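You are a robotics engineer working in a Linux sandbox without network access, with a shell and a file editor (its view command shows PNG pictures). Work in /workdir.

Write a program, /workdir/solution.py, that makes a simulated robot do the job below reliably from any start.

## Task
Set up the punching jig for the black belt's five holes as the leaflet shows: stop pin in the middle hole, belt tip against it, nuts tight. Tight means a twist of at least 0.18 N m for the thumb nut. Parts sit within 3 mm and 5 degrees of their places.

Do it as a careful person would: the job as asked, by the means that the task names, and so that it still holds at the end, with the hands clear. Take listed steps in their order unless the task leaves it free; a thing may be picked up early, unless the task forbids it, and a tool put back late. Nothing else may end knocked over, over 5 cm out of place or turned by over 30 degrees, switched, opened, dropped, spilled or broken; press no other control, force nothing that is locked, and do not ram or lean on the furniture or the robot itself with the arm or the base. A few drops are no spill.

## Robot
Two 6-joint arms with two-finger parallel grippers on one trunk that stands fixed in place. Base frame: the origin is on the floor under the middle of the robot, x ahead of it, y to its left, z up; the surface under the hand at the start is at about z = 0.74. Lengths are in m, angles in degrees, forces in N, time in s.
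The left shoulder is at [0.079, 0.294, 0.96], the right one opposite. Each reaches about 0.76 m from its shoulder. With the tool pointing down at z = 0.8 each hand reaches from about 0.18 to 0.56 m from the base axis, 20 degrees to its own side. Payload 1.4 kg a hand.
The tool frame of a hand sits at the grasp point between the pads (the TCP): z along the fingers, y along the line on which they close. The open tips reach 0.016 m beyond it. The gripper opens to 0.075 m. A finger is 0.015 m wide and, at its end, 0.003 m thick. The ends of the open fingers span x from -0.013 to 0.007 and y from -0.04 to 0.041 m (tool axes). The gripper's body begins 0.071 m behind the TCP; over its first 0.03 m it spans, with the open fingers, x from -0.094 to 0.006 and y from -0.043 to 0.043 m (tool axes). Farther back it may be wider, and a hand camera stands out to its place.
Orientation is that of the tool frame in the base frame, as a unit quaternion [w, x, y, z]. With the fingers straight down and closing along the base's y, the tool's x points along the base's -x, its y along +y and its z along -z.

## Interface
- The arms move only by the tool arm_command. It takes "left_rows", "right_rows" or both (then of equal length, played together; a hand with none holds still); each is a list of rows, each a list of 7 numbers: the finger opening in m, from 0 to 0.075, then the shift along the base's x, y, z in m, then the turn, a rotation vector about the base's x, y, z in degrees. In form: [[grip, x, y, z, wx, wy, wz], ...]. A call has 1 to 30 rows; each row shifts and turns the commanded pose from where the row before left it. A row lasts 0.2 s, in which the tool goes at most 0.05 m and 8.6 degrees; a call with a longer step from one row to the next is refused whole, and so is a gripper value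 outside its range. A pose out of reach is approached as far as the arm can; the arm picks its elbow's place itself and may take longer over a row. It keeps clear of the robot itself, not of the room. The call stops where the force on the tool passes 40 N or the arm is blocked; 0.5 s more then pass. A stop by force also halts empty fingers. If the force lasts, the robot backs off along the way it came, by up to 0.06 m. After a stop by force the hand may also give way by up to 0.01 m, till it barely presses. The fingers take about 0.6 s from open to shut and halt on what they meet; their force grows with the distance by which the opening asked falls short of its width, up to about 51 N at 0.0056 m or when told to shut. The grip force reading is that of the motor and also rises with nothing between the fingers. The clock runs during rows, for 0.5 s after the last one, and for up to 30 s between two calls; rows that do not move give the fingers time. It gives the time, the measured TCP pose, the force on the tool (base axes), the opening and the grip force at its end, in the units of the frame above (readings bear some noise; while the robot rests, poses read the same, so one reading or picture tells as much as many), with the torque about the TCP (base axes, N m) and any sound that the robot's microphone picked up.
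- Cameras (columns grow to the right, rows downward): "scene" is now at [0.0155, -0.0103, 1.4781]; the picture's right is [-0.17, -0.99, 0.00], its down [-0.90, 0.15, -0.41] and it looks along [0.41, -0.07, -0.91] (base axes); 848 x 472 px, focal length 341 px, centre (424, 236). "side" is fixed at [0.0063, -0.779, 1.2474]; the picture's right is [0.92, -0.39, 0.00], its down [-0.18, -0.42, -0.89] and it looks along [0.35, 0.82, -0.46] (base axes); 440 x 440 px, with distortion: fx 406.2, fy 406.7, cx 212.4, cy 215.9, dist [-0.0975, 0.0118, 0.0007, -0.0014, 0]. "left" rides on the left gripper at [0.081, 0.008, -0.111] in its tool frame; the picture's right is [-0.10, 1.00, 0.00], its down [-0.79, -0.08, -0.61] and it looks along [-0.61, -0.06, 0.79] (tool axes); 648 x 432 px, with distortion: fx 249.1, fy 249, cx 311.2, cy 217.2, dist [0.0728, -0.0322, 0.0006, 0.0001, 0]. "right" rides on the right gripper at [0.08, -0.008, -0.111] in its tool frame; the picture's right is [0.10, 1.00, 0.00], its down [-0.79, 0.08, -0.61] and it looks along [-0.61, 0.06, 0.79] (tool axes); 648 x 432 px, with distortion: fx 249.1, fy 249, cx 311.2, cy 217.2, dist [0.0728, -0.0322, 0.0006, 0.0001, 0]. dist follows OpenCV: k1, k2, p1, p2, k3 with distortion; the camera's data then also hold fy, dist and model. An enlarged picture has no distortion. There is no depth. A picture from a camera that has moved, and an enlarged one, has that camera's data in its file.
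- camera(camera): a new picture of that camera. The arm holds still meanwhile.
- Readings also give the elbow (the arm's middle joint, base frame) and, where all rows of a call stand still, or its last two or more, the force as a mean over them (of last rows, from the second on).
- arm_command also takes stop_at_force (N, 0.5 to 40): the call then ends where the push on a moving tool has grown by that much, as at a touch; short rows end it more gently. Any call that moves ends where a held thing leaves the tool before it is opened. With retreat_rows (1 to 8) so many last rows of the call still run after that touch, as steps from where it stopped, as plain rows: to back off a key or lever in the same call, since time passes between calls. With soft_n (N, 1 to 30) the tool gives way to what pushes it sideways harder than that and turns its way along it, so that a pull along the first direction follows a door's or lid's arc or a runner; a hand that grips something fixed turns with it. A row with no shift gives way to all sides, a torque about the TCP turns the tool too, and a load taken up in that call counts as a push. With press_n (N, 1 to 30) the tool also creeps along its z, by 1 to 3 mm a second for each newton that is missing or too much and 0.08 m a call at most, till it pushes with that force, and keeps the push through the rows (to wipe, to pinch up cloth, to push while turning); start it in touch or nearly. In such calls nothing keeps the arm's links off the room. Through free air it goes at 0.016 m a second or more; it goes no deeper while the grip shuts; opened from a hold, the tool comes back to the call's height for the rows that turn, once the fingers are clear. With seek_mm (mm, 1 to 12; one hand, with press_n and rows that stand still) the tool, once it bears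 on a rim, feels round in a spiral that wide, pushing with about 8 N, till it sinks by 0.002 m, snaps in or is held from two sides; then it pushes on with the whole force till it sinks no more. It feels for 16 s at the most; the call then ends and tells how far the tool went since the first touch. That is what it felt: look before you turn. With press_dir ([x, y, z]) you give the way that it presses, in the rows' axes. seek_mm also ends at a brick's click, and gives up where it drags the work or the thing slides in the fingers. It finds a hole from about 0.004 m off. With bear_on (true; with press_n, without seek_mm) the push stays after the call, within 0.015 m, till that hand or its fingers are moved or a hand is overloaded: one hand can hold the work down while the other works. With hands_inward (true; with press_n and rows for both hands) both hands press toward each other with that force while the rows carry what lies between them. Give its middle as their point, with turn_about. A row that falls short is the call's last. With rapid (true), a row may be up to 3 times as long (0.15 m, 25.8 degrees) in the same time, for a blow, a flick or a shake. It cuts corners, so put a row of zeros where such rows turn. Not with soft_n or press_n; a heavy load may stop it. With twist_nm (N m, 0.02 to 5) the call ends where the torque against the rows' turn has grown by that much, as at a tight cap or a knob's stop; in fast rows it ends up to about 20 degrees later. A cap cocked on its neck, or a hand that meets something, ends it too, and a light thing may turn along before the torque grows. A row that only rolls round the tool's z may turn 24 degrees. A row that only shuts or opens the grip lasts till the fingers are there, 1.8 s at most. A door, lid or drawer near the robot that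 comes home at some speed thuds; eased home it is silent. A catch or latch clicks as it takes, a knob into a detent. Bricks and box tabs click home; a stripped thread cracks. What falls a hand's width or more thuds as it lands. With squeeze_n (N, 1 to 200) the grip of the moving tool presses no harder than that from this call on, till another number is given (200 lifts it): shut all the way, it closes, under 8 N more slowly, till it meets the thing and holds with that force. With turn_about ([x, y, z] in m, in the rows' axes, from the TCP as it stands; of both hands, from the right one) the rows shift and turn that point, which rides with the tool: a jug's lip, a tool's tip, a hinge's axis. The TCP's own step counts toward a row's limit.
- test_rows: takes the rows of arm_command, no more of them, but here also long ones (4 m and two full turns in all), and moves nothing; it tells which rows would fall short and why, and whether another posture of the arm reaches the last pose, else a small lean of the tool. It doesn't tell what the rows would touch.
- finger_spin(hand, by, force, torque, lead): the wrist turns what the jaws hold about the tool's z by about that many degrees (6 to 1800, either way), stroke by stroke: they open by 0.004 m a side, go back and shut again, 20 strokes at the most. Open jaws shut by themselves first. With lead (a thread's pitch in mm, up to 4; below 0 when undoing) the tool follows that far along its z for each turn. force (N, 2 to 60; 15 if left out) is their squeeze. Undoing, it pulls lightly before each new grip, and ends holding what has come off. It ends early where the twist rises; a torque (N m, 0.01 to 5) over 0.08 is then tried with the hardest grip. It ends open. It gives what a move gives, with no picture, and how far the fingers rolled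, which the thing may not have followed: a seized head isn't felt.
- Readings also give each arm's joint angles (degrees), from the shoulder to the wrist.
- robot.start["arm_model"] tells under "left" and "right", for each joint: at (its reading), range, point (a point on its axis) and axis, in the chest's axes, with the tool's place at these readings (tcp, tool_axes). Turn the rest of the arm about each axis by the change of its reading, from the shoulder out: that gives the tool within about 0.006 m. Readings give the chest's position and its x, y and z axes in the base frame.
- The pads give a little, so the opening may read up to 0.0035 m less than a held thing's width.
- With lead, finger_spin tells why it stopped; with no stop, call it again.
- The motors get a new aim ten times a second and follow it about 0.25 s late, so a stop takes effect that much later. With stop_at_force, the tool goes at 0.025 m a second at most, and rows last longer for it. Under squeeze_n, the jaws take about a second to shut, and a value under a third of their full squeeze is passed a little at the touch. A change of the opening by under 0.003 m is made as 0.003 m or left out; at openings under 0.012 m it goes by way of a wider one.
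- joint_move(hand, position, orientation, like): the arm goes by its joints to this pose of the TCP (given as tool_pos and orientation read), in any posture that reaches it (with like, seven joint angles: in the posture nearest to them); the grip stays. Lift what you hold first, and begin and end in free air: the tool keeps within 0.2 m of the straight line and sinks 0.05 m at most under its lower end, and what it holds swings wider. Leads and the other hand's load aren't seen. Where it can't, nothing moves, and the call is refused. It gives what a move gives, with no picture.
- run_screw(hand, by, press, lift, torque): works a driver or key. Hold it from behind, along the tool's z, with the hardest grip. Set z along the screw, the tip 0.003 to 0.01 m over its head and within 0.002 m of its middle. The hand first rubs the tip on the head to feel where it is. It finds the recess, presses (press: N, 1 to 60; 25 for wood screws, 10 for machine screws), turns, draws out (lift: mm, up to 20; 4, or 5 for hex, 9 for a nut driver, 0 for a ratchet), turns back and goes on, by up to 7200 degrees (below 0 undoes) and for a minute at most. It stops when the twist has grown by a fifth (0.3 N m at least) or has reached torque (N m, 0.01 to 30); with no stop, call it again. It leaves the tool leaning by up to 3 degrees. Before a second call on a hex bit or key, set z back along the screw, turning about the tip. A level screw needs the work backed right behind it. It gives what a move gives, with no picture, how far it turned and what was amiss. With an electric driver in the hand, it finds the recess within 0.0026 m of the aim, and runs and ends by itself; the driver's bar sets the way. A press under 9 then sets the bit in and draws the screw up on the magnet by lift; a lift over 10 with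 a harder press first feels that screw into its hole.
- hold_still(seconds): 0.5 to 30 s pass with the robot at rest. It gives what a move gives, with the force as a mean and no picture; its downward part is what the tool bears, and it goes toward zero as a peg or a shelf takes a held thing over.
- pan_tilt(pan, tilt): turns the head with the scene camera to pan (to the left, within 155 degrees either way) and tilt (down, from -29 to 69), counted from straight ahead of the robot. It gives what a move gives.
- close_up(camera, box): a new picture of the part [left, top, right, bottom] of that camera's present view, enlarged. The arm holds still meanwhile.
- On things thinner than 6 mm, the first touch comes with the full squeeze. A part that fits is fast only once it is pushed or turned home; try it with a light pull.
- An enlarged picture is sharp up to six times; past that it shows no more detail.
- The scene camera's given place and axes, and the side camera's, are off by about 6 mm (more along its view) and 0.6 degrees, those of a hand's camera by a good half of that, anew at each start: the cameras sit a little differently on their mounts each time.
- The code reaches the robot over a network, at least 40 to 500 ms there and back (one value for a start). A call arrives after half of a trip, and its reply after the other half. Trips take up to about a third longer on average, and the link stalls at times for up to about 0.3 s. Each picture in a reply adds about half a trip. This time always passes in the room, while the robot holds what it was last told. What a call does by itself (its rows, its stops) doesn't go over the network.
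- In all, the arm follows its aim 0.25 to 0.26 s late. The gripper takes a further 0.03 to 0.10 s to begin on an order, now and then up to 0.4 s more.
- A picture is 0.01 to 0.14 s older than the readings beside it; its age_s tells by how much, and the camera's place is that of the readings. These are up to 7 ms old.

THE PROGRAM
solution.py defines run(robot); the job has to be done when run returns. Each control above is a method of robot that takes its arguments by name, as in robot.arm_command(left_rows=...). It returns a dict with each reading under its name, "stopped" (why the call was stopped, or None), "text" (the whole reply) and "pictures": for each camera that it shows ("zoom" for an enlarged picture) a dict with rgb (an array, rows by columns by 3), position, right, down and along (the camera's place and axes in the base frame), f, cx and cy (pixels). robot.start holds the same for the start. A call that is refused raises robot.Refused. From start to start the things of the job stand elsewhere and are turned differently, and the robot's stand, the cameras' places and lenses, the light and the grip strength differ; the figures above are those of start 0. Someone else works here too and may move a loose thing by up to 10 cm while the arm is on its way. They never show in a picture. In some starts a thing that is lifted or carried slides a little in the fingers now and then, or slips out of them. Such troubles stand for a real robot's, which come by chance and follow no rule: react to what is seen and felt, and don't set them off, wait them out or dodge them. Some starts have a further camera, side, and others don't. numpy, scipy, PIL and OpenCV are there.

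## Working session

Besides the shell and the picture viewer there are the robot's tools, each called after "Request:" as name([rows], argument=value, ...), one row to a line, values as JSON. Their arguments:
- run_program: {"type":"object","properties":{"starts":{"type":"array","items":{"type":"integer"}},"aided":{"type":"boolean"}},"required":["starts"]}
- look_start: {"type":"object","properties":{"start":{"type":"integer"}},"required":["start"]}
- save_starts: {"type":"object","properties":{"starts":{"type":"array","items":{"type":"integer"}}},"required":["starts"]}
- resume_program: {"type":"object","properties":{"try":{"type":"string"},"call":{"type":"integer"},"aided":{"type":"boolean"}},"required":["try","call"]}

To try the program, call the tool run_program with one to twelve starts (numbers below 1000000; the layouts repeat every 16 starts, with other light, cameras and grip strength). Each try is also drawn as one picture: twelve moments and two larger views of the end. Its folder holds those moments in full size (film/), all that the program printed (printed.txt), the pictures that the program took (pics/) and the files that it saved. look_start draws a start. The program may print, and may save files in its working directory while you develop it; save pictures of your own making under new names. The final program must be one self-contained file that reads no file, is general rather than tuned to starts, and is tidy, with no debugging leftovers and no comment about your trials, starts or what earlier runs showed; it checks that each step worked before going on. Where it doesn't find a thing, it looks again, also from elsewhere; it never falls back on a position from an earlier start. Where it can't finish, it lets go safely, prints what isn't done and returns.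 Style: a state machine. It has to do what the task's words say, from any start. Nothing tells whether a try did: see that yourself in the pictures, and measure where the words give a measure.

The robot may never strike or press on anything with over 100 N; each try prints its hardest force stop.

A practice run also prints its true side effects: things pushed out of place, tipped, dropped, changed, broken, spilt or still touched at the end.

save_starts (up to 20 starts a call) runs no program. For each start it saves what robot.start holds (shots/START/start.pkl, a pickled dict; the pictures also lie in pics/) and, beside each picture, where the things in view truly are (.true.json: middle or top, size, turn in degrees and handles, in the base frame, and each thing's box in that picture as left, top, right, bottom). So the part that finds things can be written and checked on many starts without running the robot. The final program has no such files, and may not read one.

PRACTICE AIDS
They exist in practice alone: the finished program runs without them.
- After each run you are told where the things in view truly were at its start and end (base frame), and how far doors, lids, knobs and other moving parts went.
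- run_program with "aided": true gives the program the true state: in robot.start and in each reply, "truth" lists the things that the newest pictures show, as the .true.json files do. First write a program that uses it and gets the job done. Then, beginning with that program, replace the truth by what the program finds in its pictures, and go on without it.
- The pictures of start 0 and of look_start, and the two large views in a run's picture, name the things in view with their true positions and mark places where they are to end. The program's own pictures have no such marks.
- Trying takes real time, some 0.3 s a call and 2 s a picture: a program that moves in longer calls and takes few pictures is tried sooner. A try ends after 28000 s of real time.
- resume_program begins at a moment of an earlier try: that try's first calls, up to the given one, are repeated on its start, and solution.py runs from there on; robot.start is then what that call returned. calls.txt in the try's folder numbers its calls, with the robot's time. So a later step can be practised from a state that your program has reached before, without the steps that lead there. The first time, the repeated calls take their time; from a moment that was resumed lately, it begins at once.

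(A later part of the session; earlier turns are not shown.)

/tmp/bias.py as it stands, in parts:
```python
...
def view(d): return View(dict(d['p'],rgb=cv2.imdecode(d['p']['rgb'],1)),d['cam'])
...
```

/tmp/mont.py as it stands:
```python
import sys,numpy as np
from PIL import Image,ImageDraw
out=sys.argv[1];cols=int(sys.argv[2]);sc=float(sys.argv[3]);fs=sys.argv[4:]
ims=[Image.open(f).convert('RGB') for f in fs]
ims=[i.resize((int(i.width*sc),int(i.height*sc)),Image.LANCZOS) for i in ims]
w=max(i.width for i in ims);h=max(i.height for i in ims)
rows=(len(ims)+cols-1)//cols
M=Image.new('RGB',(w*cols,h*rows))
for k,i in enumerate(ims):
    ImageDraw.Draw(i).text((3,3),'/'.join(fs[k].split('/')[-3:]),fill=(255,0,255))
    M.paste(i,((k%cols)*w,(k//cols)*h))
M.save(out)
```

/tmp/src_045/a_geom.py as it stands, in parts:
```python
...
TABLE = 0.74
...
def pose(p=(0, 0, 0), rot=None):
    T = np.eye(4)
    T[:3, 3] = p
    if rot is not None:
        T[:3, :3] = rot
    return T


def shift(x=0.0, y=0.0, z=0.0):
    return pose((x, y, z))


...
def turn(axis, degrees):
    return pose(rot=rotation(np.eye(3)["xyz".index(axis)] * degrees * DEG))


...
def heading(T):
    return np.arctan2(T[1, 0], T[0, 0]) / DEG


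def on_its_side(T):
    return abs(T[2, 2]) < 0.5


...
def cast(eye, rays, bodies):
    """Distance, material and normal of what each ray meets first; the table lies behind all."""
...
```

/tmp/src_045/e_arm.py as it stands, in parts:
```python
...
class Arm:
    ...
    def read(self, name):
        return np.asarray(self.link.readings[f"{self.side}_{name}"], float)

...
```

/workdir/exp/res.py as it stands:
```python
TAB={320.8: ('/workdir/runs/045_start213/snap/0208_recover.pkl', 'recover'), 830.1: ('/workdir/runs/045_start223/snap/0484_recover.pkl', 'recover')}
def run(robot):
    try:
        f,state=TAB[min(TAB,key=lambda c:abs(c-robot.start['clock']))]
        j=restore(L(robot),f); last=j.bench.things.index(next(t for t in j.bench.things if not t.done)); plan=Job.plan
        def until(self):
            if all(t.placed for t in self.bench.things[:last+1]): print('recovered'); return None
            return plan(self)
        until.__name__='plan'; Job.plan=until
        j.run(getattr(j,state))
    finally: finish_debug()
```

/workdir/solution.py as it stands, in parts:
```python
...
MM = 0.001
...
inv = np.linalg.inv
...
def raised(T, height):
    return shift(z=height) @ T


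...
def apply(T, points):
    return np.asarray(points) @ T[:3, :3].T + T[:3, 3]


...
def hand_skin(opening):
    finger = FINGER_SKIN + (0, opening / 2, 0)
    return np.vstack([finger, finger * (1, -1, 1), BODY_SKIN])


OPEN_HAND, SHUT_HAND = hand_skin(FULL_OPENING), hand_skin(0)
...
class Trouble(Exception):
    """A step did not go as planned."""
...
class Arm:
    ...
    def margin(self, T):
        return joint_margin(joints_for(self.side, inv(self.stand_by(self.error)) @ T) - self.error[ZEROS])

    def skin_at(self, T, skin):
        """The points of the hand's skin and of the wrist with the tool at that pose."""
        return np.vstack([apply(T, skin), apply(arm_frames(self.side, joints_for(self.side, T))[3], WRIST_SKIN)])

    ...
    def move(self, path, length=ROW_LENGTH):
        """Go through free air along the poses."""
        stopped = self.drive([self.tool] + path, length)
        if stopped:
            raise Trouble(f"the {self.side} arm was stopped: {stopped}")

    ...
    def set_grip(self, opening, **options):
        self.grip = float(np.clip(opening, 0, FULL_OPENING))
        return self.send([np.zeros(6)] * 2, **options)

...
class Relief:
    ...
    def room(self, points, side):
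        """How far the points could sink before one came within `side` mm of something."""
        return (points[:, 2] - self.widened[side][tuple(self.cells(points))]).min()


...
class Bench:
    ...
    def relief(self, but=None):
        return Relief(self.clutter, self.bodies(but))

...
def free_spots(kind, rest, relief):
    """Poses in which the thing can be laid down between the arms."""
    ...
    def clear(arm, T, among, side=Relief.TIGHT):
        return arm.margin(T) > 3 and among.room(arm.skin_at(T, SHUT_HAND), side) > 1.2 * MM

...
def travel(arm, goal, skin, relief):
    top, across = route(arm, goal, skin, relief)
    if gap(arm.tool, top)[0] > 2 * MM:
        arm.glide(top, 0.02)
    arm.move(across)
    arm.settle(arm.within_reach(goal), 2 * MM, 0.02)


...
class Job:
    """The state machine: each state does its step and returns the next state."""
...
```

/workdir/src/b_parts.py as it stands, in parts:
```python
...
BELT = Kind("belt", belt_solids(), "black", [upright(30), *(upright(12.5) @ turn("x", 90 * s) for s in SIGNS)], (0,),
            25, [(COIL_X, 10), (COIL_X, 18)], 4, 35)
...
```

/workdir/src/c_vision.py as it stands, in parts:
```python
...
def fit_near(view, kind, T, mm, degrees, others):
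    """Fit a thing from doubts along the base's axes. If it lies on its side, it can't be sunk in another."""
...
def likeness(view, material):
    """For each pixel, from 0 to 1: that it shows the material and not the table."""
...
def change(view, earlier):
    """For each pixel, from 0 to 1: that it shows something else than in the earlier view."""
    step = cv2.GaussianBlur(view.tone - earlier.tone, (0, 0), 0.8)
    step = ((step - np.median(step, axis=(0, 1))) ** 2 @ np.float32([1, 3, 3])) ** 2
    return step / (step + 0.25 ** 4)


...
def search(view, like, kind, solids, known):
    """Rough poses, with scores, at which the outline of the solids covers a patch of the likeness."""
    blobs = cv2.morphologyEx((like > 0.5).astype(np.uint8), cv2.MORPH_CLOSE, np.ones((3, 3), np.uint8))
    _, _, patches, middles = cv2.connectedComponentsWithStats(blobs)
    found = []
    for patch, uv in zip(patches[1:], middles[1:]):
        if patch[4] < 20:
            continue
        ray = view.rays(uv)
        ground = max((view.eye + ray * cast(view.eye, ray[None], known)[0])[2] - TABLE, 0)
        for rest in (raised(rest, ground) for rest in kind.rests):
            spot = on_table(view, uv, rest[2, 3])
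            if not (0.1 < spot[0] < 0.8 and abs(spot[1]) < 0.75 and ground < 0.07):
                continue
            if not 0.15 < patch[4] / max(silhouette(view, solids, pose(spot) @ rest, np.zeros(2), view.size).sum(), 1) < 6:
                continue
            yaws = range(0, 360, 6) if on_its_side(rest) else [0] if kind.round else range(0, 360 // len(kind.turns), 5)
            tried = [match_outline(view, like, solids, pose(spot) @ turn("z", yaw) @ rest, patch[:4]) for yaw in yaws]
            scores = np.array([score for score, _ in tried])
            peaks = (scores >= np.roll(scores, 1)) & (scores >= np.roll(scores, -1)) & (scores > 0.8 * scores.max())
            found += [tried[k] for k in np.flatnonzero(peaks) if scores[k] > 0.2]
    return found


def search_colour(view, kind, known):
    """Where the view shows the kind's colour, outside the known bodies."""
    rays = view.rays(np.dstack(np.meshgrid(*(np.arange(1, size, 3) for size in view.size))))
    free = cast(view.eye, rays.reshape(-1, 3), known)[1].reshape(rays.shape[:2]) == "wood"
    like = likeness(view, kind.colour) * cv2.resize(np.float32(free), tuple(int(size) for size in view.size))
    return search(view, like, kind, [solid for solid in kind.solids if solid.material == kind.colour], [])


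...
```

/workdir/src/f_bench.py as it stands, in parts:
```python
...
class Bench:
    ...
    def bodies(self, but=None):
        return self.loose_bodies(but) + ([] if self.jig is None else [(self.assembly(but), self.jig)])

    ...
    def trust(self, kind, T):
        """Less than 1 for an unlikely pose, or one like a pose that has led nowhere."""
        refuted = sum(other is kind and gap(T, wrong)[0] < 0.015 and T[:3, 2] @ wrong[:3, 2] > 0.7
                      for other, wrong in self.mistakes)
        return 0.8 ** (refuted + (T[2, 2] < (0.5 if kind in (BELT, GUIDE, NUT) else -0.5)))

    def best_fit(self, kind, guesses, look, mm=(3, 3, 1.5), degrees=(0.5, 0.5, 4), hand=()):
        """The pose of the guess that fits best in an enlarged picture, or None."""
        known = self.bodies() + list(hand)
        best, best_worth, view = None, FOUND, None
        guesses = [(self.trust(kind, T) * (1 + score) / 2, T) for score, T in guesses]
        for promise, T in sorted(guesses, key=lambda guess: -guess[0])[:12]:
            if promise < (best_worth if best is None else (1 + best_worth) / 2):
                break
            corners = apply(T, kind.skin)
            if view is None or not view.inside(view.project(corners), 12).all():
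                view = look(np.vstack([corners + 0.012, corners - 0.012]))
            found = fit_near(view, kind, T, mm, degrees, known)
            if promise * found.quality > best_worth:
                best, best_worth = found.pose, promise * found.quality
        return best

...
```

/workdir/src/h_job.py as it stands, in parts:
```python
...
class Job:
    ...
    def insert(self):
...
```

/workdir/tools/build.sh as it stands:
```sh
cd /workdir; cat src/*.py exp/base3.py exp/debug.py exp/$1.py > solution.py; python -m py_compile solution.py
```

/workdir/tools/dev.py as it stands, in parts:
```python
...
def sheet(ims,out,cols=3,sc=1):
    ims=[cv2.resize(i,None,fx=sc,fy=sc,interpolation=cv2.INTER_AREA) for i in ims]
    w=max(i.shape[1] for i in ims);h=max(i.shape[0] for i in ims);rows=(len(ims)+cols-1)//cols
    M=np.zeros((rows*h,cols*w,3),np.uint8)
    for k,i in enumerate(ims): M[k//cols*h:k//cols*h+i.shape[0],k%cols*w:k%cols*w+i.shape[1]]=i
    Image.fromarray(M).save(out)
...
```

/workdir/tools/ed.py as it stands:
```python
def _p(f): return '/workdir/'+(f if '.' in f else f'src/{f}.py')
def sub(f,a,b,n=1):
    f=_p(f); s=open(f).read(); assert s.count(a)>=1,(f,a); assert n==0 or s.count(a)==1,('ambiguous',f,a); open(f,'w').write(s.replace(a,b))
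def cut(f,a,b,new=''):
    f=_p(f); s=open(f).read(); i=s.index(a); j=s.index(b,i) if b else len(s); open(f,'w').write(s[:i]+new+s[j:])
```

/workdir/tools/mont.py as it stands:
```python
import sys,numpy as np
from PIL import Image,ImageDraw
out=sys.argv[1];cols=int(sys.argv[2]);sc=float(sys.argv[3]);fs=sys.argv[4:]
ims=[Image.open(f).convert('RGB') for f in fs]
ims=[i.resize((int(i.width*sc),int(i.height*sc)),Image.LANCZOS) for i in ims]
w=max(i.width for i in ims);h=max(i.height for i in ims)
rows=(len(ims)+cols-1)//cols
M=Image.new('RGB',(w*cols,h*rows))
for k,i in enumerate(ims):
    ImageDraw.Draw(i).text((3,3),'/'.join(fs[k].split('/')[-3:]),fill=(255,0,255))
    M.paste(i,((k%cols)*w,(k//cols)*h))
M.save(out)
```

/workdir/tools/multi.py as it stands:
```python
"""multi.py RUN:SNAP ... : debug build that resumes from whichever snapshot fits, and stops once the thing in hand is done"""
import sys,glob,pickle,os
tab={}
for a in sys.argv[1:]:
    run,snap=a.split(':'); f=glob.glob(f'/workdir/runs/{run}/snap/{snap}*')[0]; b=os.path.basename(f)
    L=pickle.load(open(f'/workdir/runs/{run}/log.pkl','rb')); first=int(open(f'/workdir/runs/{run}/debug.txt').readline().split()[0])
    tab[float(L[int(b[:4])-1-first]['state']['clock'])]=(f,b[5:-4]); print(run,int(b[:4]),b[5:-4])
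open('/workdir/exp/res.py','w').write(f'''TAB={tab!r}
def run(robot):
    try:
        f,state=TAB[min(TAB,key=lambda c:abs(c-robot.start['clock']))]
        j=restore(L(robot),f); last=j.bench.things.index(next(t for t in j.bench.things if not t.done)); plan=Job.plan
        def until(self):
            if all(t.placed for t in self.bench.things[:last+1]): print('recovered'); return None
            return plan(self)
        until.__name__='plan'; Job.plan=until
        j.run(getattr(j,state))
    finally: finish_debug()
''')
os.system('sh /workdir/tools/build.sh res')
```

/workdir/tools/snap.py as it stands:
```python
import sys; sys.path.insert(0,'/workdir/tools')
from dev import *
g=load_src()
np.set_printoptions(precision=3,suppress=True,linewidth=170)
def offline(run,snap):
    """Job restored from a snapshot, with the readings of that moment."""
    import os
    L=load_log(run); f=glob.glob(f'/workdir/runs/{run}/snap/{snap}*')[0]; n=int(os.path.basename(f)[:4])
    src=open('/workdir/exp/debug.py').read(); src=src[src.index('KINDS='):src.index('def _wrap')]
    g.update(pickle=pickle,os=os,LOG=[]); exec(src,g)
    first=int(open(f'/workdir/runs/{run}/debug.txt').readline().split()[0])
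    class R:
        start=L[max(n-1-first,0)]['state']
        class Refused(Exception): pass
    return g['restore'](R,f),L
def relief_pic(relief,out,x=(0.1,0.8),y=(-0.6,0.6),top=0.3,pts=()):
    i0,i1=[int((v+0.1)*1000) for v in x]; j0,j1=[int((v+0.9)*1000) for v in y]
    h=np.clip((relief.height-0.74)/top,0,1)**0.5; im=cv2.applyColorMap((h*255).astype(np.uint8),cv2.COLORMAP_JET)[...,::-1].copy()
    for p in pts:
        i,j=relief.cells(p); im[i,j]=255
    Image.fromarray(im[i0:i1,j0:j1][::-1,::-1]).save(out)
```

View /tmp/m.png

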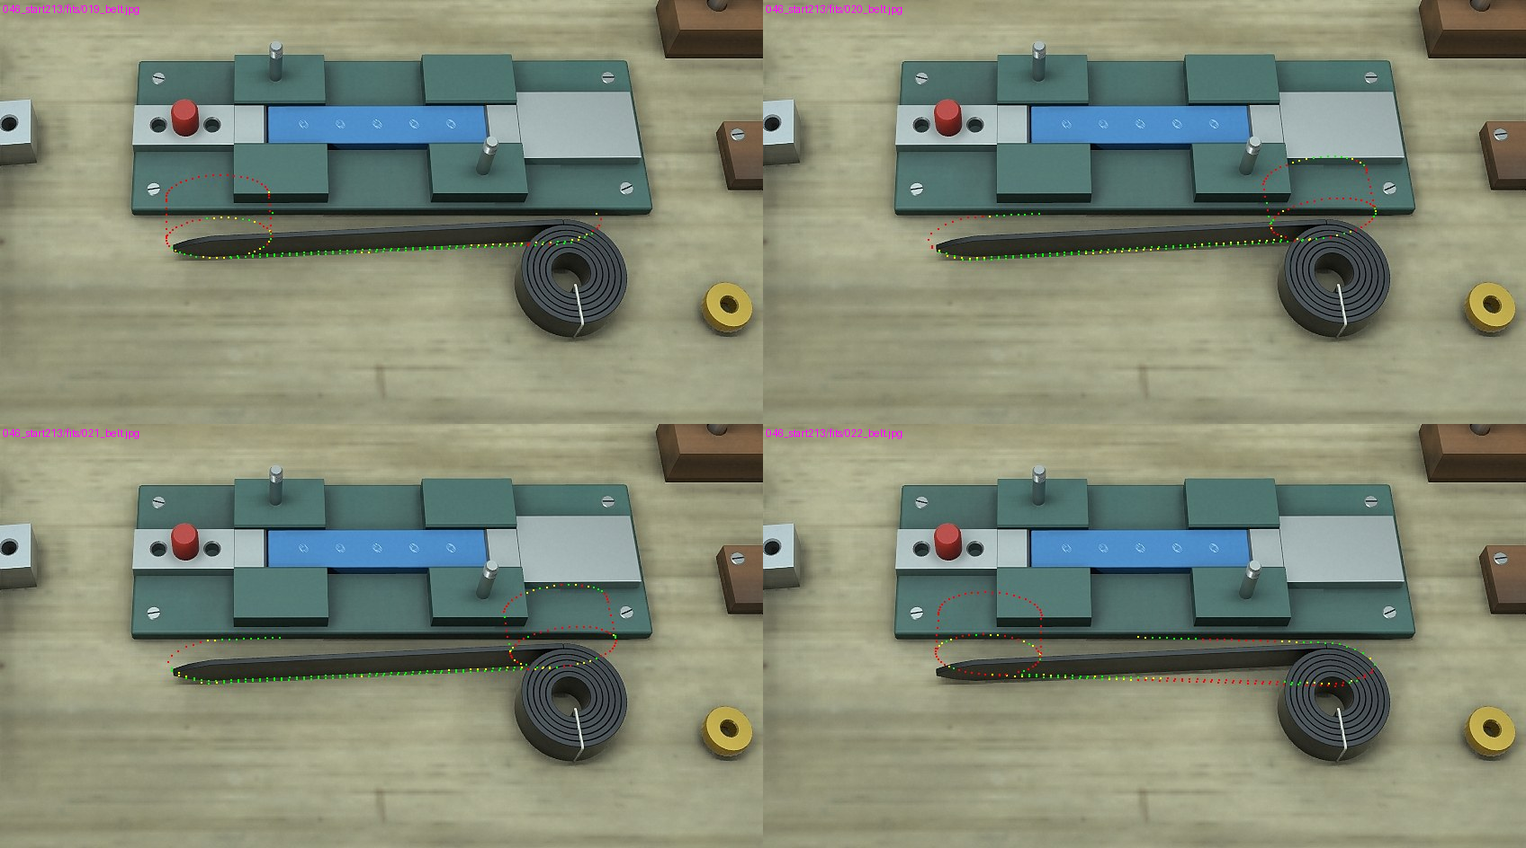

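```bash
cd /workdir && cat > /tmp/b3.py <<'E'
import sys,time; sys.path.insert(0,'/workdir/tools')
from snap import *
globals().update(g)
j,L=offline('046_start213','0233_plan'); b=j.bench
G=[x for v in b.tiles for x in search_colour(v,BELT,b.bodies())]
for s,T in sorted(G,key=lambda g:-g[0])[:20]: print('%.2f'%s,T[:3,3],'%.0f'%heading(T),T[2,:3])
G=[guess for tile, earlier in zip(b.tiles, b.earlier) for guess in search(tile, change(tile, earlier), BELT, BELT.solids, b.bodies())]
print()
for s,T in sorted(G,key=lambda g:-g[0])[:20]: print('%.2f'%s,T[:3,3],'%.0f'%heading(T),T[2,:3])
v=b.tiles[1]; view=v
rays = view.rays(np.dstack(np.meshgrid(*(np.arange(1, size, 3) for size in view.size))))
free = cast(view.eye, rays.reshape(-1, 3), b.bodies())[1].reshape(rays.shape[:2]) == "wood"
like = likeness(view, 'black') * cv2.resize(np.float32(free), tuple(int(size) for size in view.size))
ch=change(v,b.earlier[1])
T=shift(0.298,-0.078,TABLE)@turn('z',-87)@BELT.rests[2]
for k in (1,2):
  T=shift(0.298,-0.078,TABLE)@turn('z',-87)@BELT.rests[k]
  f=fit_near(v,BELT,T,(5,5,1),(.5,.5,3),b.bodies()); print(k,f.quality,f.pose[:3,3],heading(f.pose))
sheet([v.rgb,np.dstack([like*255]*3).astype(np.uint8),np.dstack([ch*255]*3).astype(np.uint8),b.earlier[1].rgb],'/tmp/m.png',2)
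E
python /tmp/b3.py
```

```text
0.48 [ 0.671 -0.223  0.752] 162 [0. 1. 0.]
0.46 [ 0.303 -0.08   0.752] -90 [0. 1. 0.]
0.46 [0.411 0.797 0.752] -120 [0. 1. 0.]
0.44 [0.341 0.591 0.753] 66 [0. 1. 0.]
0.43 [0.422 0.772 0.752] -114 [ 0. -1.  0.]
0.42 [0.312 0.601 0.752] 60 [ 0. -1.  0.]
0.40 [ 0.277 -0.088  0.752] -72 [ 0. -1.  0.]
0.40 [ 0.255 -0.104  0.752] -54 [0. 1. 0.]
0.40 [ 0.302 -0.066  0.753] -84 [0. 1. 0.]
0.39 [ 0.335 -0.081  0.752] -108 [0. 1. 0.]
0.38 [ 0.316 -0.079  0.752] -96 [ 0. -1.  0.]
0.37 [ 0.356 -0.087  0.752] -120 [ 0. -1.  0.]
0.37 [ 0.658 -0.329  0.753] 156 [0. 1. 0.]
0.35 [ 0.674 -0.211  0.752] 168 [ 0. -1.  0.]
0.35 [ 0.643 -0.32   0.752] 156 [0. 1. 0.]
0.34 [ 0.66  -0.244  0.752] 150 [ 0. -1.  0.]
0.33 [ 0.663 -0.304  0.752] 162 [ 0. -1.  0.]
0.32 [0.702 0.019 0.753] -174 [0. 1. 0.]
0.32 [0.702 0.019 0.752] -174 [0. 1. 0.]
0.32 [ 0.332 -0.076  0.77 ] 90 [0. 0. 1.]

0.62 [ 0.242 -0.058  0.77 ] -85 [0. 0. 1.]
0.58 [ 0.243 -0.069  0.77 ] -85 [0. 0. 1.]
0.53 [ 0.243 -0.069  0.77 ] 95 [0. 0. 1.]
0.52 [ 0.354 -0.222  0.752] 156 [0. 1. 0.]
0.42 [ 0.228 -0.134  0.752] -12 [0. 1. 0.]
0.42 [ 0.356 -0.212  0.752] 162 [ 0. -1.  0.]
0.42 [ 0.358 -0.188  0.752] 162 [0. 1. 0.]
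0.40 [ 0.233 -0.139  0.752] -6 [ 0. -1.  0.]
0.38 [ 0.232 -0.116  0.752] -24 [ 0. -1.  0.]
0.37 [ 0.346 -0.122  0.752] -150 [ 0. -1.  0.]
0.37 [ 0.229 -0.131  0.752] -30 [ 0. -1.  0.]
0.35 [ 0.223 -0.089  0.752] -66 [ 0. -1.  0.]
0.35 [ 0.356 -0.174  0.752] 168 [ 0. -1.  0.]
0.34 [ 0.337 -0.057  0.752] -102 [0. 1. 0.]
0.34 [ 0.225 -0.173  0.752] 0 [ 0. -1.  0.]
0.33 [ 0.36  -0.142  0.752] -174 [ 0. -1.  0.]
0.32 [ 0.302 -0.058  0.752] -78 [ 0. -1.  0.]
1 0.47710568947695153 [ 0.3   -0.079  0.752] -88.32807592175378
2 0.9145614833049407 [ 0.299 -0.079  0.752] -87.32519543632947
```

View /tmp/m.png

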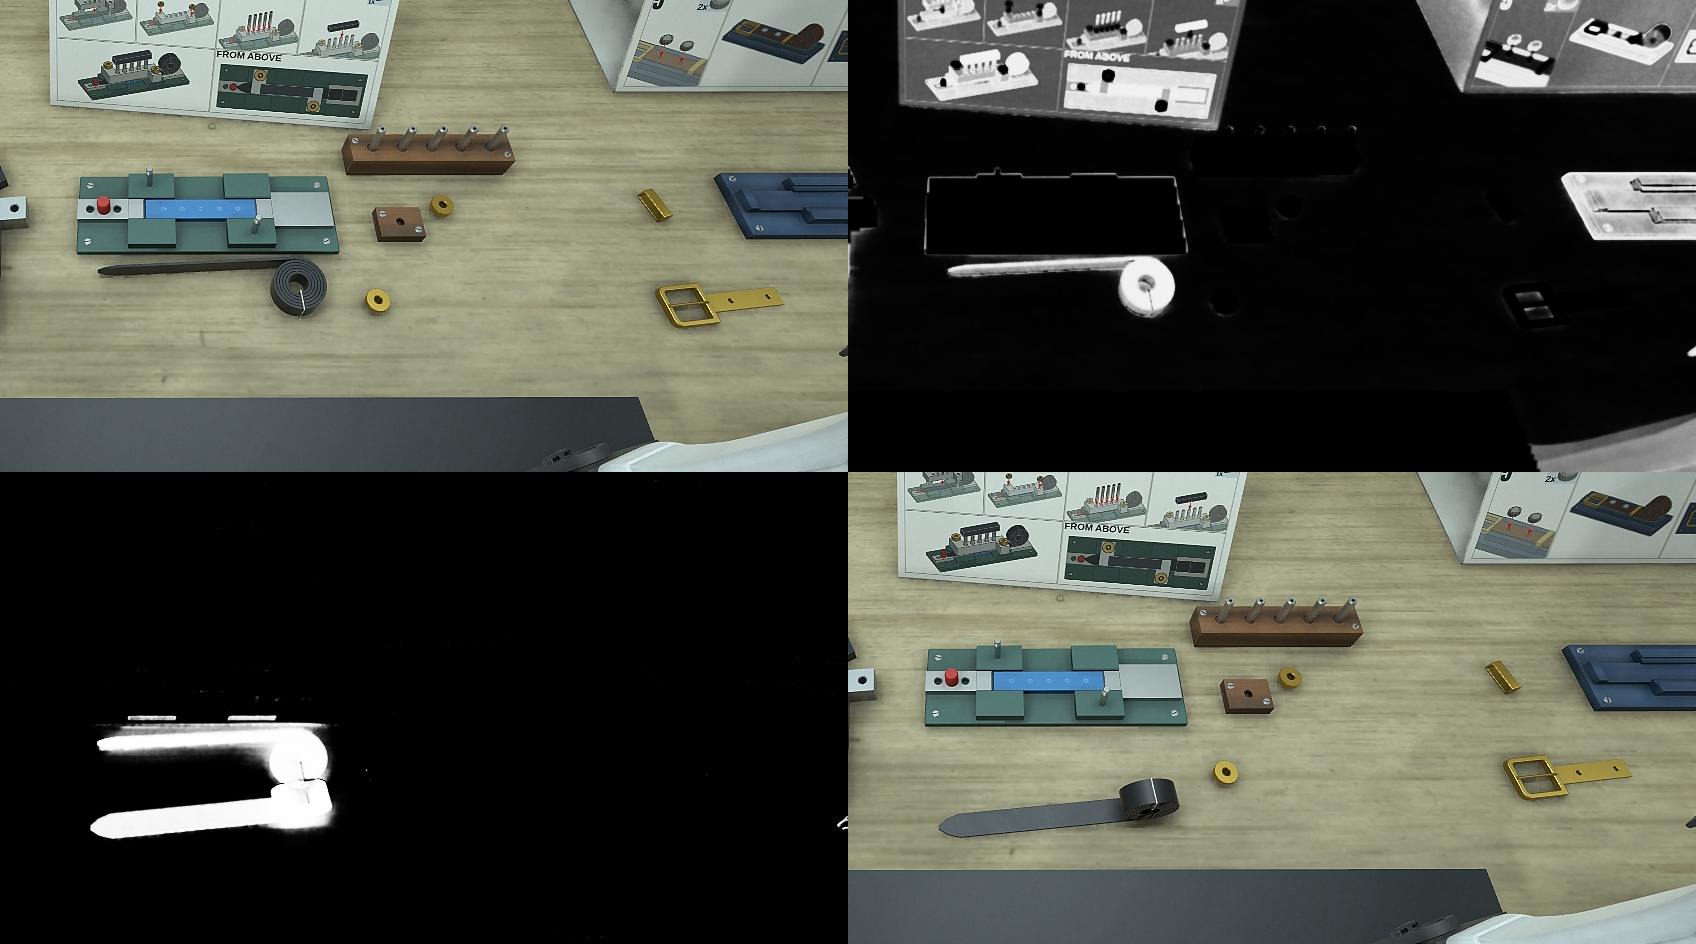

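```bash
cd /workdir && python - <<'E'
import sys; sys.path.insert(0,'tools')
from ed import *
sub('c_vision','''            yaws = range(0, 360, 6) if on_its_side(rest) else [0] if kind.round else range(0, 360 // len(kind.turns), 5)
''','''            if on_its_side(rest):
                yaws = range(0, 360, 6 if kind.round else 2)
            else:
                yaws = [0] if kind.round else range(0, 360 // len(kind.turns), 5)
''')
sub('f_bench','''        guesses = [(self.trust(kind, T) * (1 + score) / 2, T) for score, T in guesses]
        for promise, T in sorted(guesses, key=lambda guess: -guess[0])[:12]:
''','''        guesses = sorted(guesses, key=lambda guess: -guess[0] * self.trust(kind, guess[1]))[:12]
        guesses = [(self.trust(kind, T) * (1 + score) / 2, T) for score, T in guesses]
        for promise, T in sorted(guesses, key=lambda guess: -guess[0]):
''')
E
time python /tmp/b3.py | head -12; python tools/multi.py 045_start213:0208_recover
```

```text
0.57 [ 0.301 -0.081  0.752] -86 [0. 1. 0.]
0.48 [ 0.671 -0.223  0.752] 162 [0. 1. 0.]
0.47 [0.41  0.798 0.752] -118 [0. 1. 0.]
0.45 [ 0.301 -0.071  0.753] -86 [0. 1. 0.]
0.44 [0.341 0.591 0.753] 66 [0. 1. 0.]
0.43 [0.313 0.602 0.753] 62 [ 0. -1.  0.]
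0.43 [0.422 0.772 0.752] -114 [ 0. -1.  0.]
0.41 [0.434 0.794 0.752] -118 [ 0. -1.  0.]
0.41 [ 0.275 -0.089  0.752] -70 [ 0. -1.  0.]
0.40 [ 0.286 -0.084  0.752] -78 [ 0. -1.  0.]
0.39 [ 0.293 -0.082  0.752] -82 [ 0. -1.  0.]
0.39 [0.333 0.618 0.752] 72 [0. 1. 0.]
045_start213 208 recover
real	0m26.461s
user	0m25.020s
sys	0m2.342s
```

Request:
resume_program(try="045_start213", call=208)

```text
start 213: the program ran to its end; ended at 371 s after 42 calls; force stops 0; side effects: none; picture: runs/048_start213/film.png
truly, at the start (base frame, m): punching pad middle [0.55, 0.32, 0.745], turned -20.0 degrees; stop pin middle [0.484, -0.214, 0.754], turned -52.0 degrees; pointed belt blank middle [0.242, -0.071, 0.77], turned -85.0 degrees; punch guide middle [0.33, 0.174, 0.754], turned 5.0 degrees; drive punch middle [0.47, -0.283, 0.782], turned -90.0 degrees; drive punch middle [0.47, -0.319, 0.782], turned -90.0 degrees; drive punch middle [0.47, -0.355, 0.782], turned -90.0 degrees; drive punch middle [0.47, -0.391, 0.782], turned -90.0 degrees; drive punch middle [0.47, -0.427, 0.782], turned -90.0 degrees; striking bar middle [0.481, 0.199, 0.749], turned 27.0 degrees; thumb nut middle [0.286, -0.261, 0.747], turned -145.0 degrees; thumb nut middle [0.403, -0.362, 0.747], turned -6.0 degrees; brass buckle prong middle [0.282, -0.604, 0.751], turned to -0.0 degrees (shut 0.0, open 75.0); leather washer middle [0.36, 0.383, 0.745], turned -90.0 degrees; leather washer middle [0.285, 0.383, 0.745], turned -90.0 degrees; brass pommel middle [0.435, 0.383, 0.749], turned -90.0 degrees
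truly, at the end (base frame, m): punching pad middle [0.395, -0.071, 0.755], turned -90.0 degrees; stop pin middle [0.395, 0.044, 0.765], turned 144.0 degrees; pointed belt blank middle [0.395, -0.09, 0.79], turned -90.0 degrees; punch guide middle [0.33, 0.174, 0.754], turned 5.0 degrees; drive punch middle [0.47, -0.283, 0.782], turned -90.0 degrees; drive punch middle [0.47, -0.319, 0.782], turned -90.0 degrees; drive punch middle [0.47, -0.355, 0.782], turned -90.0 degrees; drive punch middle [0.47, -0.391, 0.782], turned -90.0 degrees; drive punch middle [0.47, -0.427, 0.782], turned -90.0 degrees; striking bar middle [0.481, 0.199, 0.749], turned 27.0 degrees; thumb nut middle [0.286, -0.261, 0.747], turned -145.0 degrees; thumb nut middle [0.403, -0.362, 0.747], turned -6.0 degrees; brass buckle prong middle [0.282, -0.604, 0.751], turned to -0.0 degrees (shut 0.0, open 75.0); leather washer middle [0.285, 0.575, 0.745], turned -90.0 degrees; leather washer middle [0.285, 0.511, 0.745], turned -90.0 degrees; brass buckle middle [0.287, -0.648, 0.744], turned -84.0 degrees
truly, parts that move: brass buckle prong turns from 0 (shut) to 75 (open) degrees: -0 at the start, -0 to -0 on the way, -0 at the end
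recovered
```

```bash
cd /workdir && grep -v " fit \| step \|settle" runs/048_start213/debug.txt | head -50
```

```text
208 == recover belt t=320
208 == carry belt t=320
210 == align belt t=323
221 == insert belt t=331
229   lower -> -0.7 off [ 0.13  0.55 -0.34]
229 == slide belt t=342
240 == release belt t=356
243 == check belt t=360
245    sits [-1.24 -0.51  0.    0.    0.    0.05]
245 == survey belt t=360
```

View /workdir/runs/048_start213/film.png

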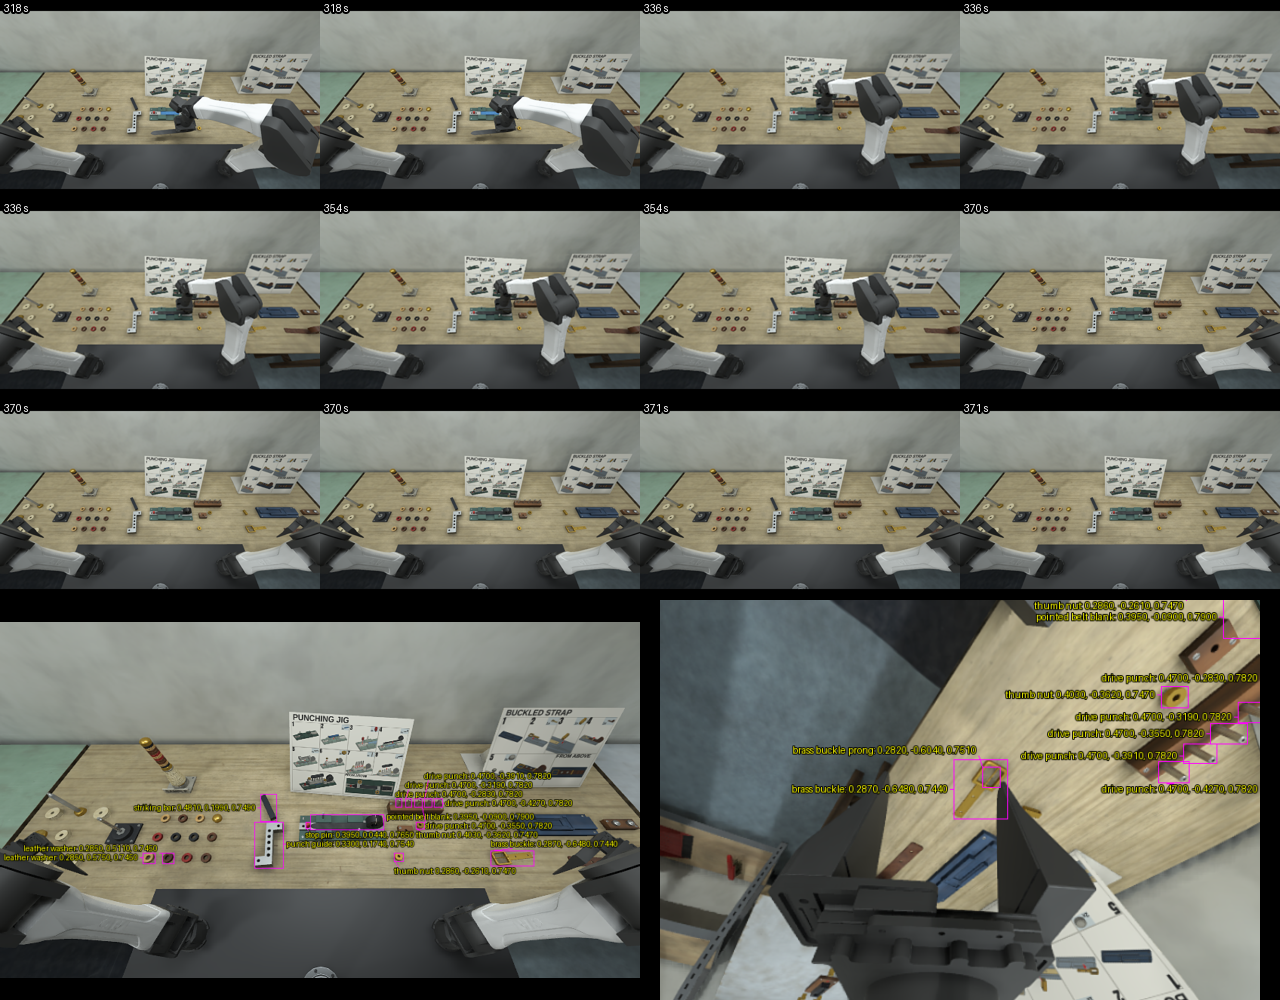

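```bash
cd /workdir && sed -n '/^205\|^206\|^207\|^208\|^209\|^210\|^211/p' runs/045_start213/calls.txt | cut -c1-260; python tools/multi.py 045_start213:0211_survey
```

```text
205 316.1 s arm_command
206 316.3 s close_up
207 318.3 s arm_command
208 320.8 s arm_command
209 322.6 s arm_command
210 324.6 s arm_command
211 326.1 s arm_command
2050 2965.0 s arm_command
2051 2968.0 s arm_command
2052 2969.8 s arm_command
2053 2970.0 s close_up
2054 2971.9 s close_up
2055 2972.4 s close_up
2056 2972.9 s close_up
2057 2973.4 s close_up
2058 2973.9 s close_up
2059 2974.4 s close_up
2060 2974.8 s close_up
2061 2975.3 s close_up
2062 2975.8 s close_up
2063 2976.3 s close_up
2064 2976.8 s close_up
2065 2977.3 s close_up
2066 2980.2 s arm_command
2067 2980.5 s close_up
2068 2983.3 s close_up
2069 2983.8 s close_up
2070 2984.3 s close_up
2071 2984.8 s close_up
2072 2985.2 s close_up
2073 2985.7 s close_up
2074 2986.2 s close_up
2075 2986.7 s close_up
2076 2987.2 s close_up
2077 2987.8 s close_up
2078 2989.9 s arm_command
2079 2994.3 s arm_command
2080 3000.5 s arm_command
2081 3002.3 s arm_command
2082 3002.5 s close_up
2083 3004.3 s close_up
2084 3004.8 s close_up
2085 3005.3 s close_up
2086 3005.9 s close_up
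2087 3006.4 s close_up
2088 3006.9 s close_up
2089 3009.9 s arm_command
2090 3010.2 s close_up
2091 3011.5 s close_up
2092 3012.0 s close_up
2093 3012.5 s close_up
2094 3012.9 s close_up
2095 3014.7 s arm_command
2096 3016.6 s arm_command
2097 3018.0 s arm_command
2098 3019.6 s arm_command
2099 3023.3 s arm_command
2100 3023.6 s camera
2101 3023.9 s close_up
2102 3024.3 s close_up
2103 3024.8 s close_up
2104 3025.3 s close_up
2105 3026.3 s close_up
2106 3031.8 s close_up
2107 3032.6 s close_up
2108 3033.1 s close_up
2109 3033.6 s close_up
2110 3034.0 s close_up
2111 3034.5 s close_up
2112 3035.0 s close_up
2113 3035.4 s close_up
2114 3042.2 s arm_command
2115 3043.9 s arm_command
2116 3044.2 s close_up
2117 3045.5 s close_up
2118 3045.9 s close_up
2119 3048.1 s arm_command
045_start213 211 survey
```

Request:
resume_program(try="045_start213", call=211)

```text
start 213: the program ran to its end; ended at 395 s after 51 calls; force stops 0; side effects: none; picture: runs/049_start213/film.png
truly, at the start (base frame, m): punching pad middle [0.55, 0.32, 0.745], turned -20.0 degrees; stop pin middle [0.484, -0.214, 0.754], turned -52.0 degrees; pointed belt blank middle [0.242, -0.071, 0.77], turned -85.0 degrees; punch guide middle [0.33, 0.174, 0.754], turned 5.0 degrees; drive punch middle [0.47, -0.283, 0.782], turned -90.0 degrees; drive punch middle [0.47, -0.319, 0.782], turned -90.0 degrees; drive punch middle [0.47, -0.355, 0.782], turned -90.0 degrees; drive punch middle [0.47, -0.391, 0.782], turned -90.0 degrees; drive punch middle [0.47, -0.427, 0.782], turned -90.0 degrees; striking bar middle [0.481, 0.199, 0.749], turned 27.0 degrees; thumb nut middle [0.286, -0.261, 0.747], turned -145.0 degrees; thumb nut middle [0.403, -0.362, 0.747], turned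 -6.0 degrees; brass buckle prong middle [0.282, -0.604, 0.751], turned to -0.0 degrees (shut 0.0, open 75.0); leather washer middle [0.36, 0.383, 0.745], turned -90.0 degrees; leather washer middle [0.285, 0.383, 0.745], turned -90.0 degrees; brass pommel middle [0.435, 0.383, 0.749], turned -90.0 degrees
truly, at the end (base frame, m): punching pad middle [0.395, -0.071, 0.755], turned -90.0 degrees; stop pin middle [0.395, 0.044, 0.765], turned 144.0 degrees; pointed belt blank middle [0.396, -0.09, 0.79], turned -90.0 degrees; punch guide middle [0.33, 0.174, 0.754], turned 5.0 degrees; drive punch middle [0.47, -0.283, 0.782], turned -90.0 degrees; drive punch middle [0.47, -0.319, 0.782], turned -90.0 degrees; drive punch middle [0.47, -0.355, 0.782], turned -90.0 degrees; drive punch middle [0.47, -0.391, 0.782], turned -90.0 degrees; drive punch middle [0.47, -0.427, 0.782], turned -90.0 degrees; striking bar middle [0.481, 0.199, 0.749], turned 27.0 degrees; thumb nut middle [0.286, -0.261, 0.747], turned -145.0 degrees; thumb nut middle [0.403, -0.362, 0.747], turned -6.0 degrees; brass buckle prong middle [0.282, -0.604, 0.751], turned to -0.0 degrees (shut 0.0, open 75.0); leather washer middle [0.285, 0.575, 0.745], turned -90.0 degrees; leather washer middle [0.285, 0.511, 0.745], turned -90.0 degrees; brass buckle middle [0.287, -0.648, 0.744], turned -84.0 degrees
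truly, parts that move: brass buckle prong turns from 0 (shut) to 75 (open) degrees: -0 at the start, -0 to -0 on the way, -0 at the end
recovered
```

```bash
cd /workdir && grep -v " fit \| step \|settle" runs/049_start213/debug.txt | head -40; sed -n '/^207\|^208\|^209\|^210\|^211/p' runs/049_start213/calls.txt | head -5;  sed -n '/^207\|^208\|^209\|^210\|^211/p' runs/048_start213/calls.txt | head -3; sed -n '/^207\|^208\|^209\|^210\|^211/p' runs/046_start213/calls.txt | head -3; ls runs/049_start213/pics | sort -n | head -8; python tools/mont.py /tmp/m.png 2 0.9 runs/049_start213/pics/$(ls runs/049_start213/pics | sort -n | grep png | sed -n 3p)
```

```text
211 == survey belt t=325
219   guesses belt ['0.70@0.242,-0.071', '0.70@0.396,-0.091'] -> [ 0.4  -0.1   0.79]
219 == plan belt t=334
221    plan right tilt -0 pinch [97.5  0.  10. ] open 0.039 final True [ 24.  31. 106.  44.  -0.  67.] [ 25.  31. 105.  44.  -0.  65.]
221 == approach belt t=334
231 == grasp belt t=354
238   lower -> 0.1 off [-0.28 -0.34  0.13]
239    grip 0.0247 34.7 None Tz 0.04
239 == slide belt t=364
252 == release belt t=380
255 == check belt t=384
257    sits [-1.04  0.25  0.    0.    0.    0.06]
257 == survey belt t=384
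207 318.3 s arm_command
208 320.4 s arm_command
209 321.7 s arm_command
210 323.6 s arm_command
211 325.2 s arm_command
207 318.3 s arm_command
208 320.4 s arm_command
209 321.9 s arm_command
207 318.3 s arm_command
208 320.8 s arm_command
209 322.8 s arm_command
250_scene.json
250_scene.png
251_zoom.json
251_zoom.png
252_zoom.json
252_zoom.png
253_zoom.json
253_zoom.png
```

View /tmp/m.png

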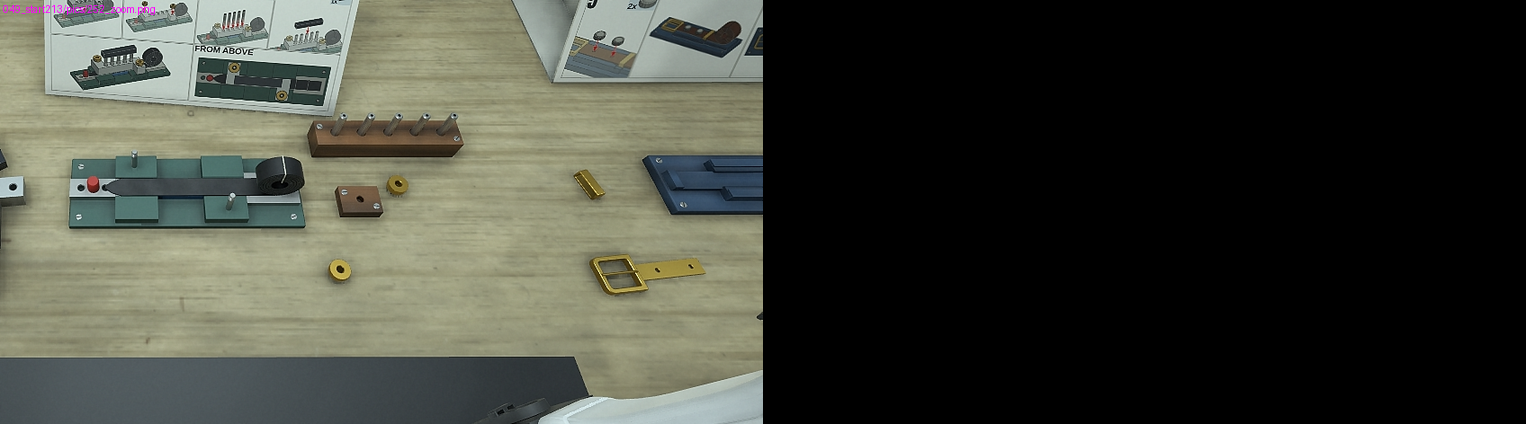

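```bash
cd /workdir && cat exp/drop.py; for r in 213 209 214 222; do python - <<E
ls=open('runs/045_start$r/debug.txt').read().split('\n'); k=next(i for i,l in enumerate(ls) if '== approach belt' in l); print($r,[l for l in ls[:k] if '== plan' in l][-1].split()[0])
E
done
```

```text
import random
DROP=dict(at=None,done=set(),rng=None,p=dict(pad=.5,pin=.6,belt=.5,guide=.5,nut=.6,punch=.45,bar=.6))
_send=Arm.send
def send(self,rows,**o):
    if DROP['at']=='now' and len(rows)>=4 and self.grip==0 and not o:
        DROP['at']=None; k=DROP['rng'].randrange(2,len(rows)-1); w=self.opening+0.012
        rows=[[float(v) for v in (0 if i<k else w,*r)] for i,r in enumerate(rows[:k+2])]
        cut=max(len(rows)-30,0)
        for part in (rows[:cut],rows[cut:]):
            if part: r=self.link.call('arm_command',**{self.side+'_rows':part})
        self.loosen(0.9); _send(self,[np.zeros(6)]*2)
        dbg('   DROPPED at',self.tool[:3,3],r['text'].split('\n')[-1][:80] if 'sound' in r['text'] else ''); return 'practice drop'
    return _send(self,rows,**o)
Arm.send=send
_grasp,_carry,_shut=Job.grasp,Job.carry,Job.shut
def grasp(self):
    i=self.bench.things.index(self.thing); DROP['at']=None
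    if i not in DROP['done']:
        DROP['done'].add(i)
        if DROP['rng'].random()<DROP['p'][self.thing.kind.name.split()[-1]]: DROP['at']='now' if DROP['rng'].random()<0.3 else 'carry'
    return _grasp(self)
def carry(self):
    if DROP['at']=='carry':
        DROP['at']=None; arm,kind=self.arm,self.thing.kind
        top,across=route(arm,self.tool_for(kind.entry+0.015),np.vstack([hand_skin(self.width),apply(self.held,kind.skin)]),self.relief)
        if gap(arm.tool,top)[0]>2*MM: arm.glide(top,0.02)
        DROP['at']='now'; arm.move(across); DROP['at']=None
    return _carry(self)
grasp.__name__,carry.__name__='grasp','carry'
Job.grasp,Job.carry=grasp,carry
def run(robot):
    DROP['rng']=random.Random(int(robot.start['pictures']['scene']['rgb'].sum()))
    try: Job(L(robot)).run()
    finally: finish_debug()
213 187
209 215
214 195
222 164
```

```bash
cd /workdir && cat > exp/tip_hook.py <<'E'
_carry=Job.carry; TIP=[1]
def carry(self):
    if TIP and self.thing.kind is BELT:
        TIP.clear(); arm=self.arm; import random; rng=random.Random(int(self.link.readings['clock']))
        spots=list(free_spots(BELT,BELT.rests[0],self.relief)); rng.shuffle(spots)
        skin=np.vstack([hand_skin(self.width),apply(self.held,BELT.skin)])
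        for S in spots:
            s=rng.choice((-1,1)); T0=raised(S,0.03)@inv(self.held); B=raised(S,0.006)@turn('x',44*s); T1=B@inv(self.held)
            F=S@inv(BELT.rests[0])@shift(0,-s*0.02,0)@BELT.rests[1+(s>0)]
            if arm.margin(T0)>8 and arm.margin(T1)>5 and arm.margin(raised(T1,.06))>4 and self.relief.room(arm.skin_at(T1,OPEN_HAND),6)>0.003 and self.relief.room(apply(F,BELT.skin),6)>-MM: break
        else: raise SystemExit('no spot')
        travel(arm,raised(T0,0.02),skin,self.relief); arm.move([raised(T1,0.03),T1]); arm.set_grip(0.06); arm.move([raised(T1,0.06)]); arm.move([raised(T0,.08)])
        raise Trouble('practice drop')
    return _carry(self)
carry.__name__='carry'; Job.carry=carry
E
python tools/multi.py 045_start213:0187_plan 045_start209:0215_plan 045_start214:0195_plan 045_start222:0164_plan && cat exp/tip_hook.py >> solution.py && python -m py_compile solution.py
```

```text
045_start213 187 plan
045_start209 215 plan
045_start214 195 plan
045_start222 164 plan
```

Request:
resume_program(try="045_start213", call=187)

```text
start 213: the program ran to its end; ended at 592 s after 198 calls; force stops 0; side effects: none; picture: runs/050_start213/film.png
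truly, at the start (base frame, m): punching pad middle [0.55, 0.32, 0.745], turned -20.0 degrees; stop pin middle [0.484, -0.214, 0.754], turned -52.0 degrees; pointed belt blank middle [0.242, -0.071, 0.77], turned -85.0 degrees; punch guide middle [0.33, 0.174, 0.754], turned 5.0 degrees; drive punch middle [0.47, -0.283, 0.782], turned -90.0 degrees; drive punch middle [0.47, -0.319, 0.782], turned -90.0 degrees; drive punch middle [0.47, -0.355, 0.782], turned -90.0 degrees; drive punch middle [0.47, -0.391, 0.782], turned -90.0 degrees; drive punch middle [0.47, -0.427, 0.782], turned -90.0 degrees; striking bar middle [0.481, 0.199, 0.749], turned 27.0 degrees; thumb nut middle [0.286, -0.261, 0.747], turned -145.0 degrees; thumb nut middle [0.403, -0.362, 0.747], turned -6.0 degrees; brass buckle prong middle [0.282, -0.604, 0.751], turned to -0.0 degrees (shut 0.0, open 75.0); leather washer middle [0.36, 0.383, 0.745], turned -90.0 degrees; leather washer middle [0.285, 0.383, 0.745], turned -90.0 degrees; brass pommel middle [0.435, 0.383, 0.749], turned -90.0 degrees
truly, at the end (base frame, m): punching pad middle [0.395, -0.071, 0.755], turned -90.0 degrees; stop pin middle [0.395, 0.044, 0.765], turned 144.0 degrees; pointed belt blank middle [0.395, -0.09, 0.79], turned -90.0 degrees; punch guide middle [0.33, 0.174, 0.754], turned 5.0 degrees; drive punch middle [0.47, -0.283, 0.782], turned -90.0 degrees; drive punch middle [0.47, -0.319, 0.782], turned -90.0 degrees; drive punch middle [0.47, -0.355, 0.782], turned -90.0 degrees; drive punch middle [0.47, -0.391, 0.782], turned -90.0 degrees; drive punch middle [0.47, -0.427, 0.782], turned -90.0 degrees; striking bar middle [0.481, 0.199, 0.749], turned 27.0 degrees; thumb nut middle [0.286, -0.261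, 0.747], turned -145.0 degrees; thumb nut middle [0.403, -0.362, 0.747], turned -6.0 degrees; brass buckle prong middle [0.282, -0.604, 0.751], turned to -0.0 degrees (shut 0.0, open 75.0); leather washer middle [0.285, 0.575, 0.745], turned -90.0 degrees; leather washer middle [0.285, 0.511, 0.745], turned -90.0 degrees; brass buckle middle [0.287, -0.648, 0.744], turned -84.0 degrees
truly, parts that move: brass buckle prong turns from 0 (shut) to 75 (open) degrees: -0 at the start, -0 to -0 on the way, -0 at the end
carry: practice drop
recovered
```

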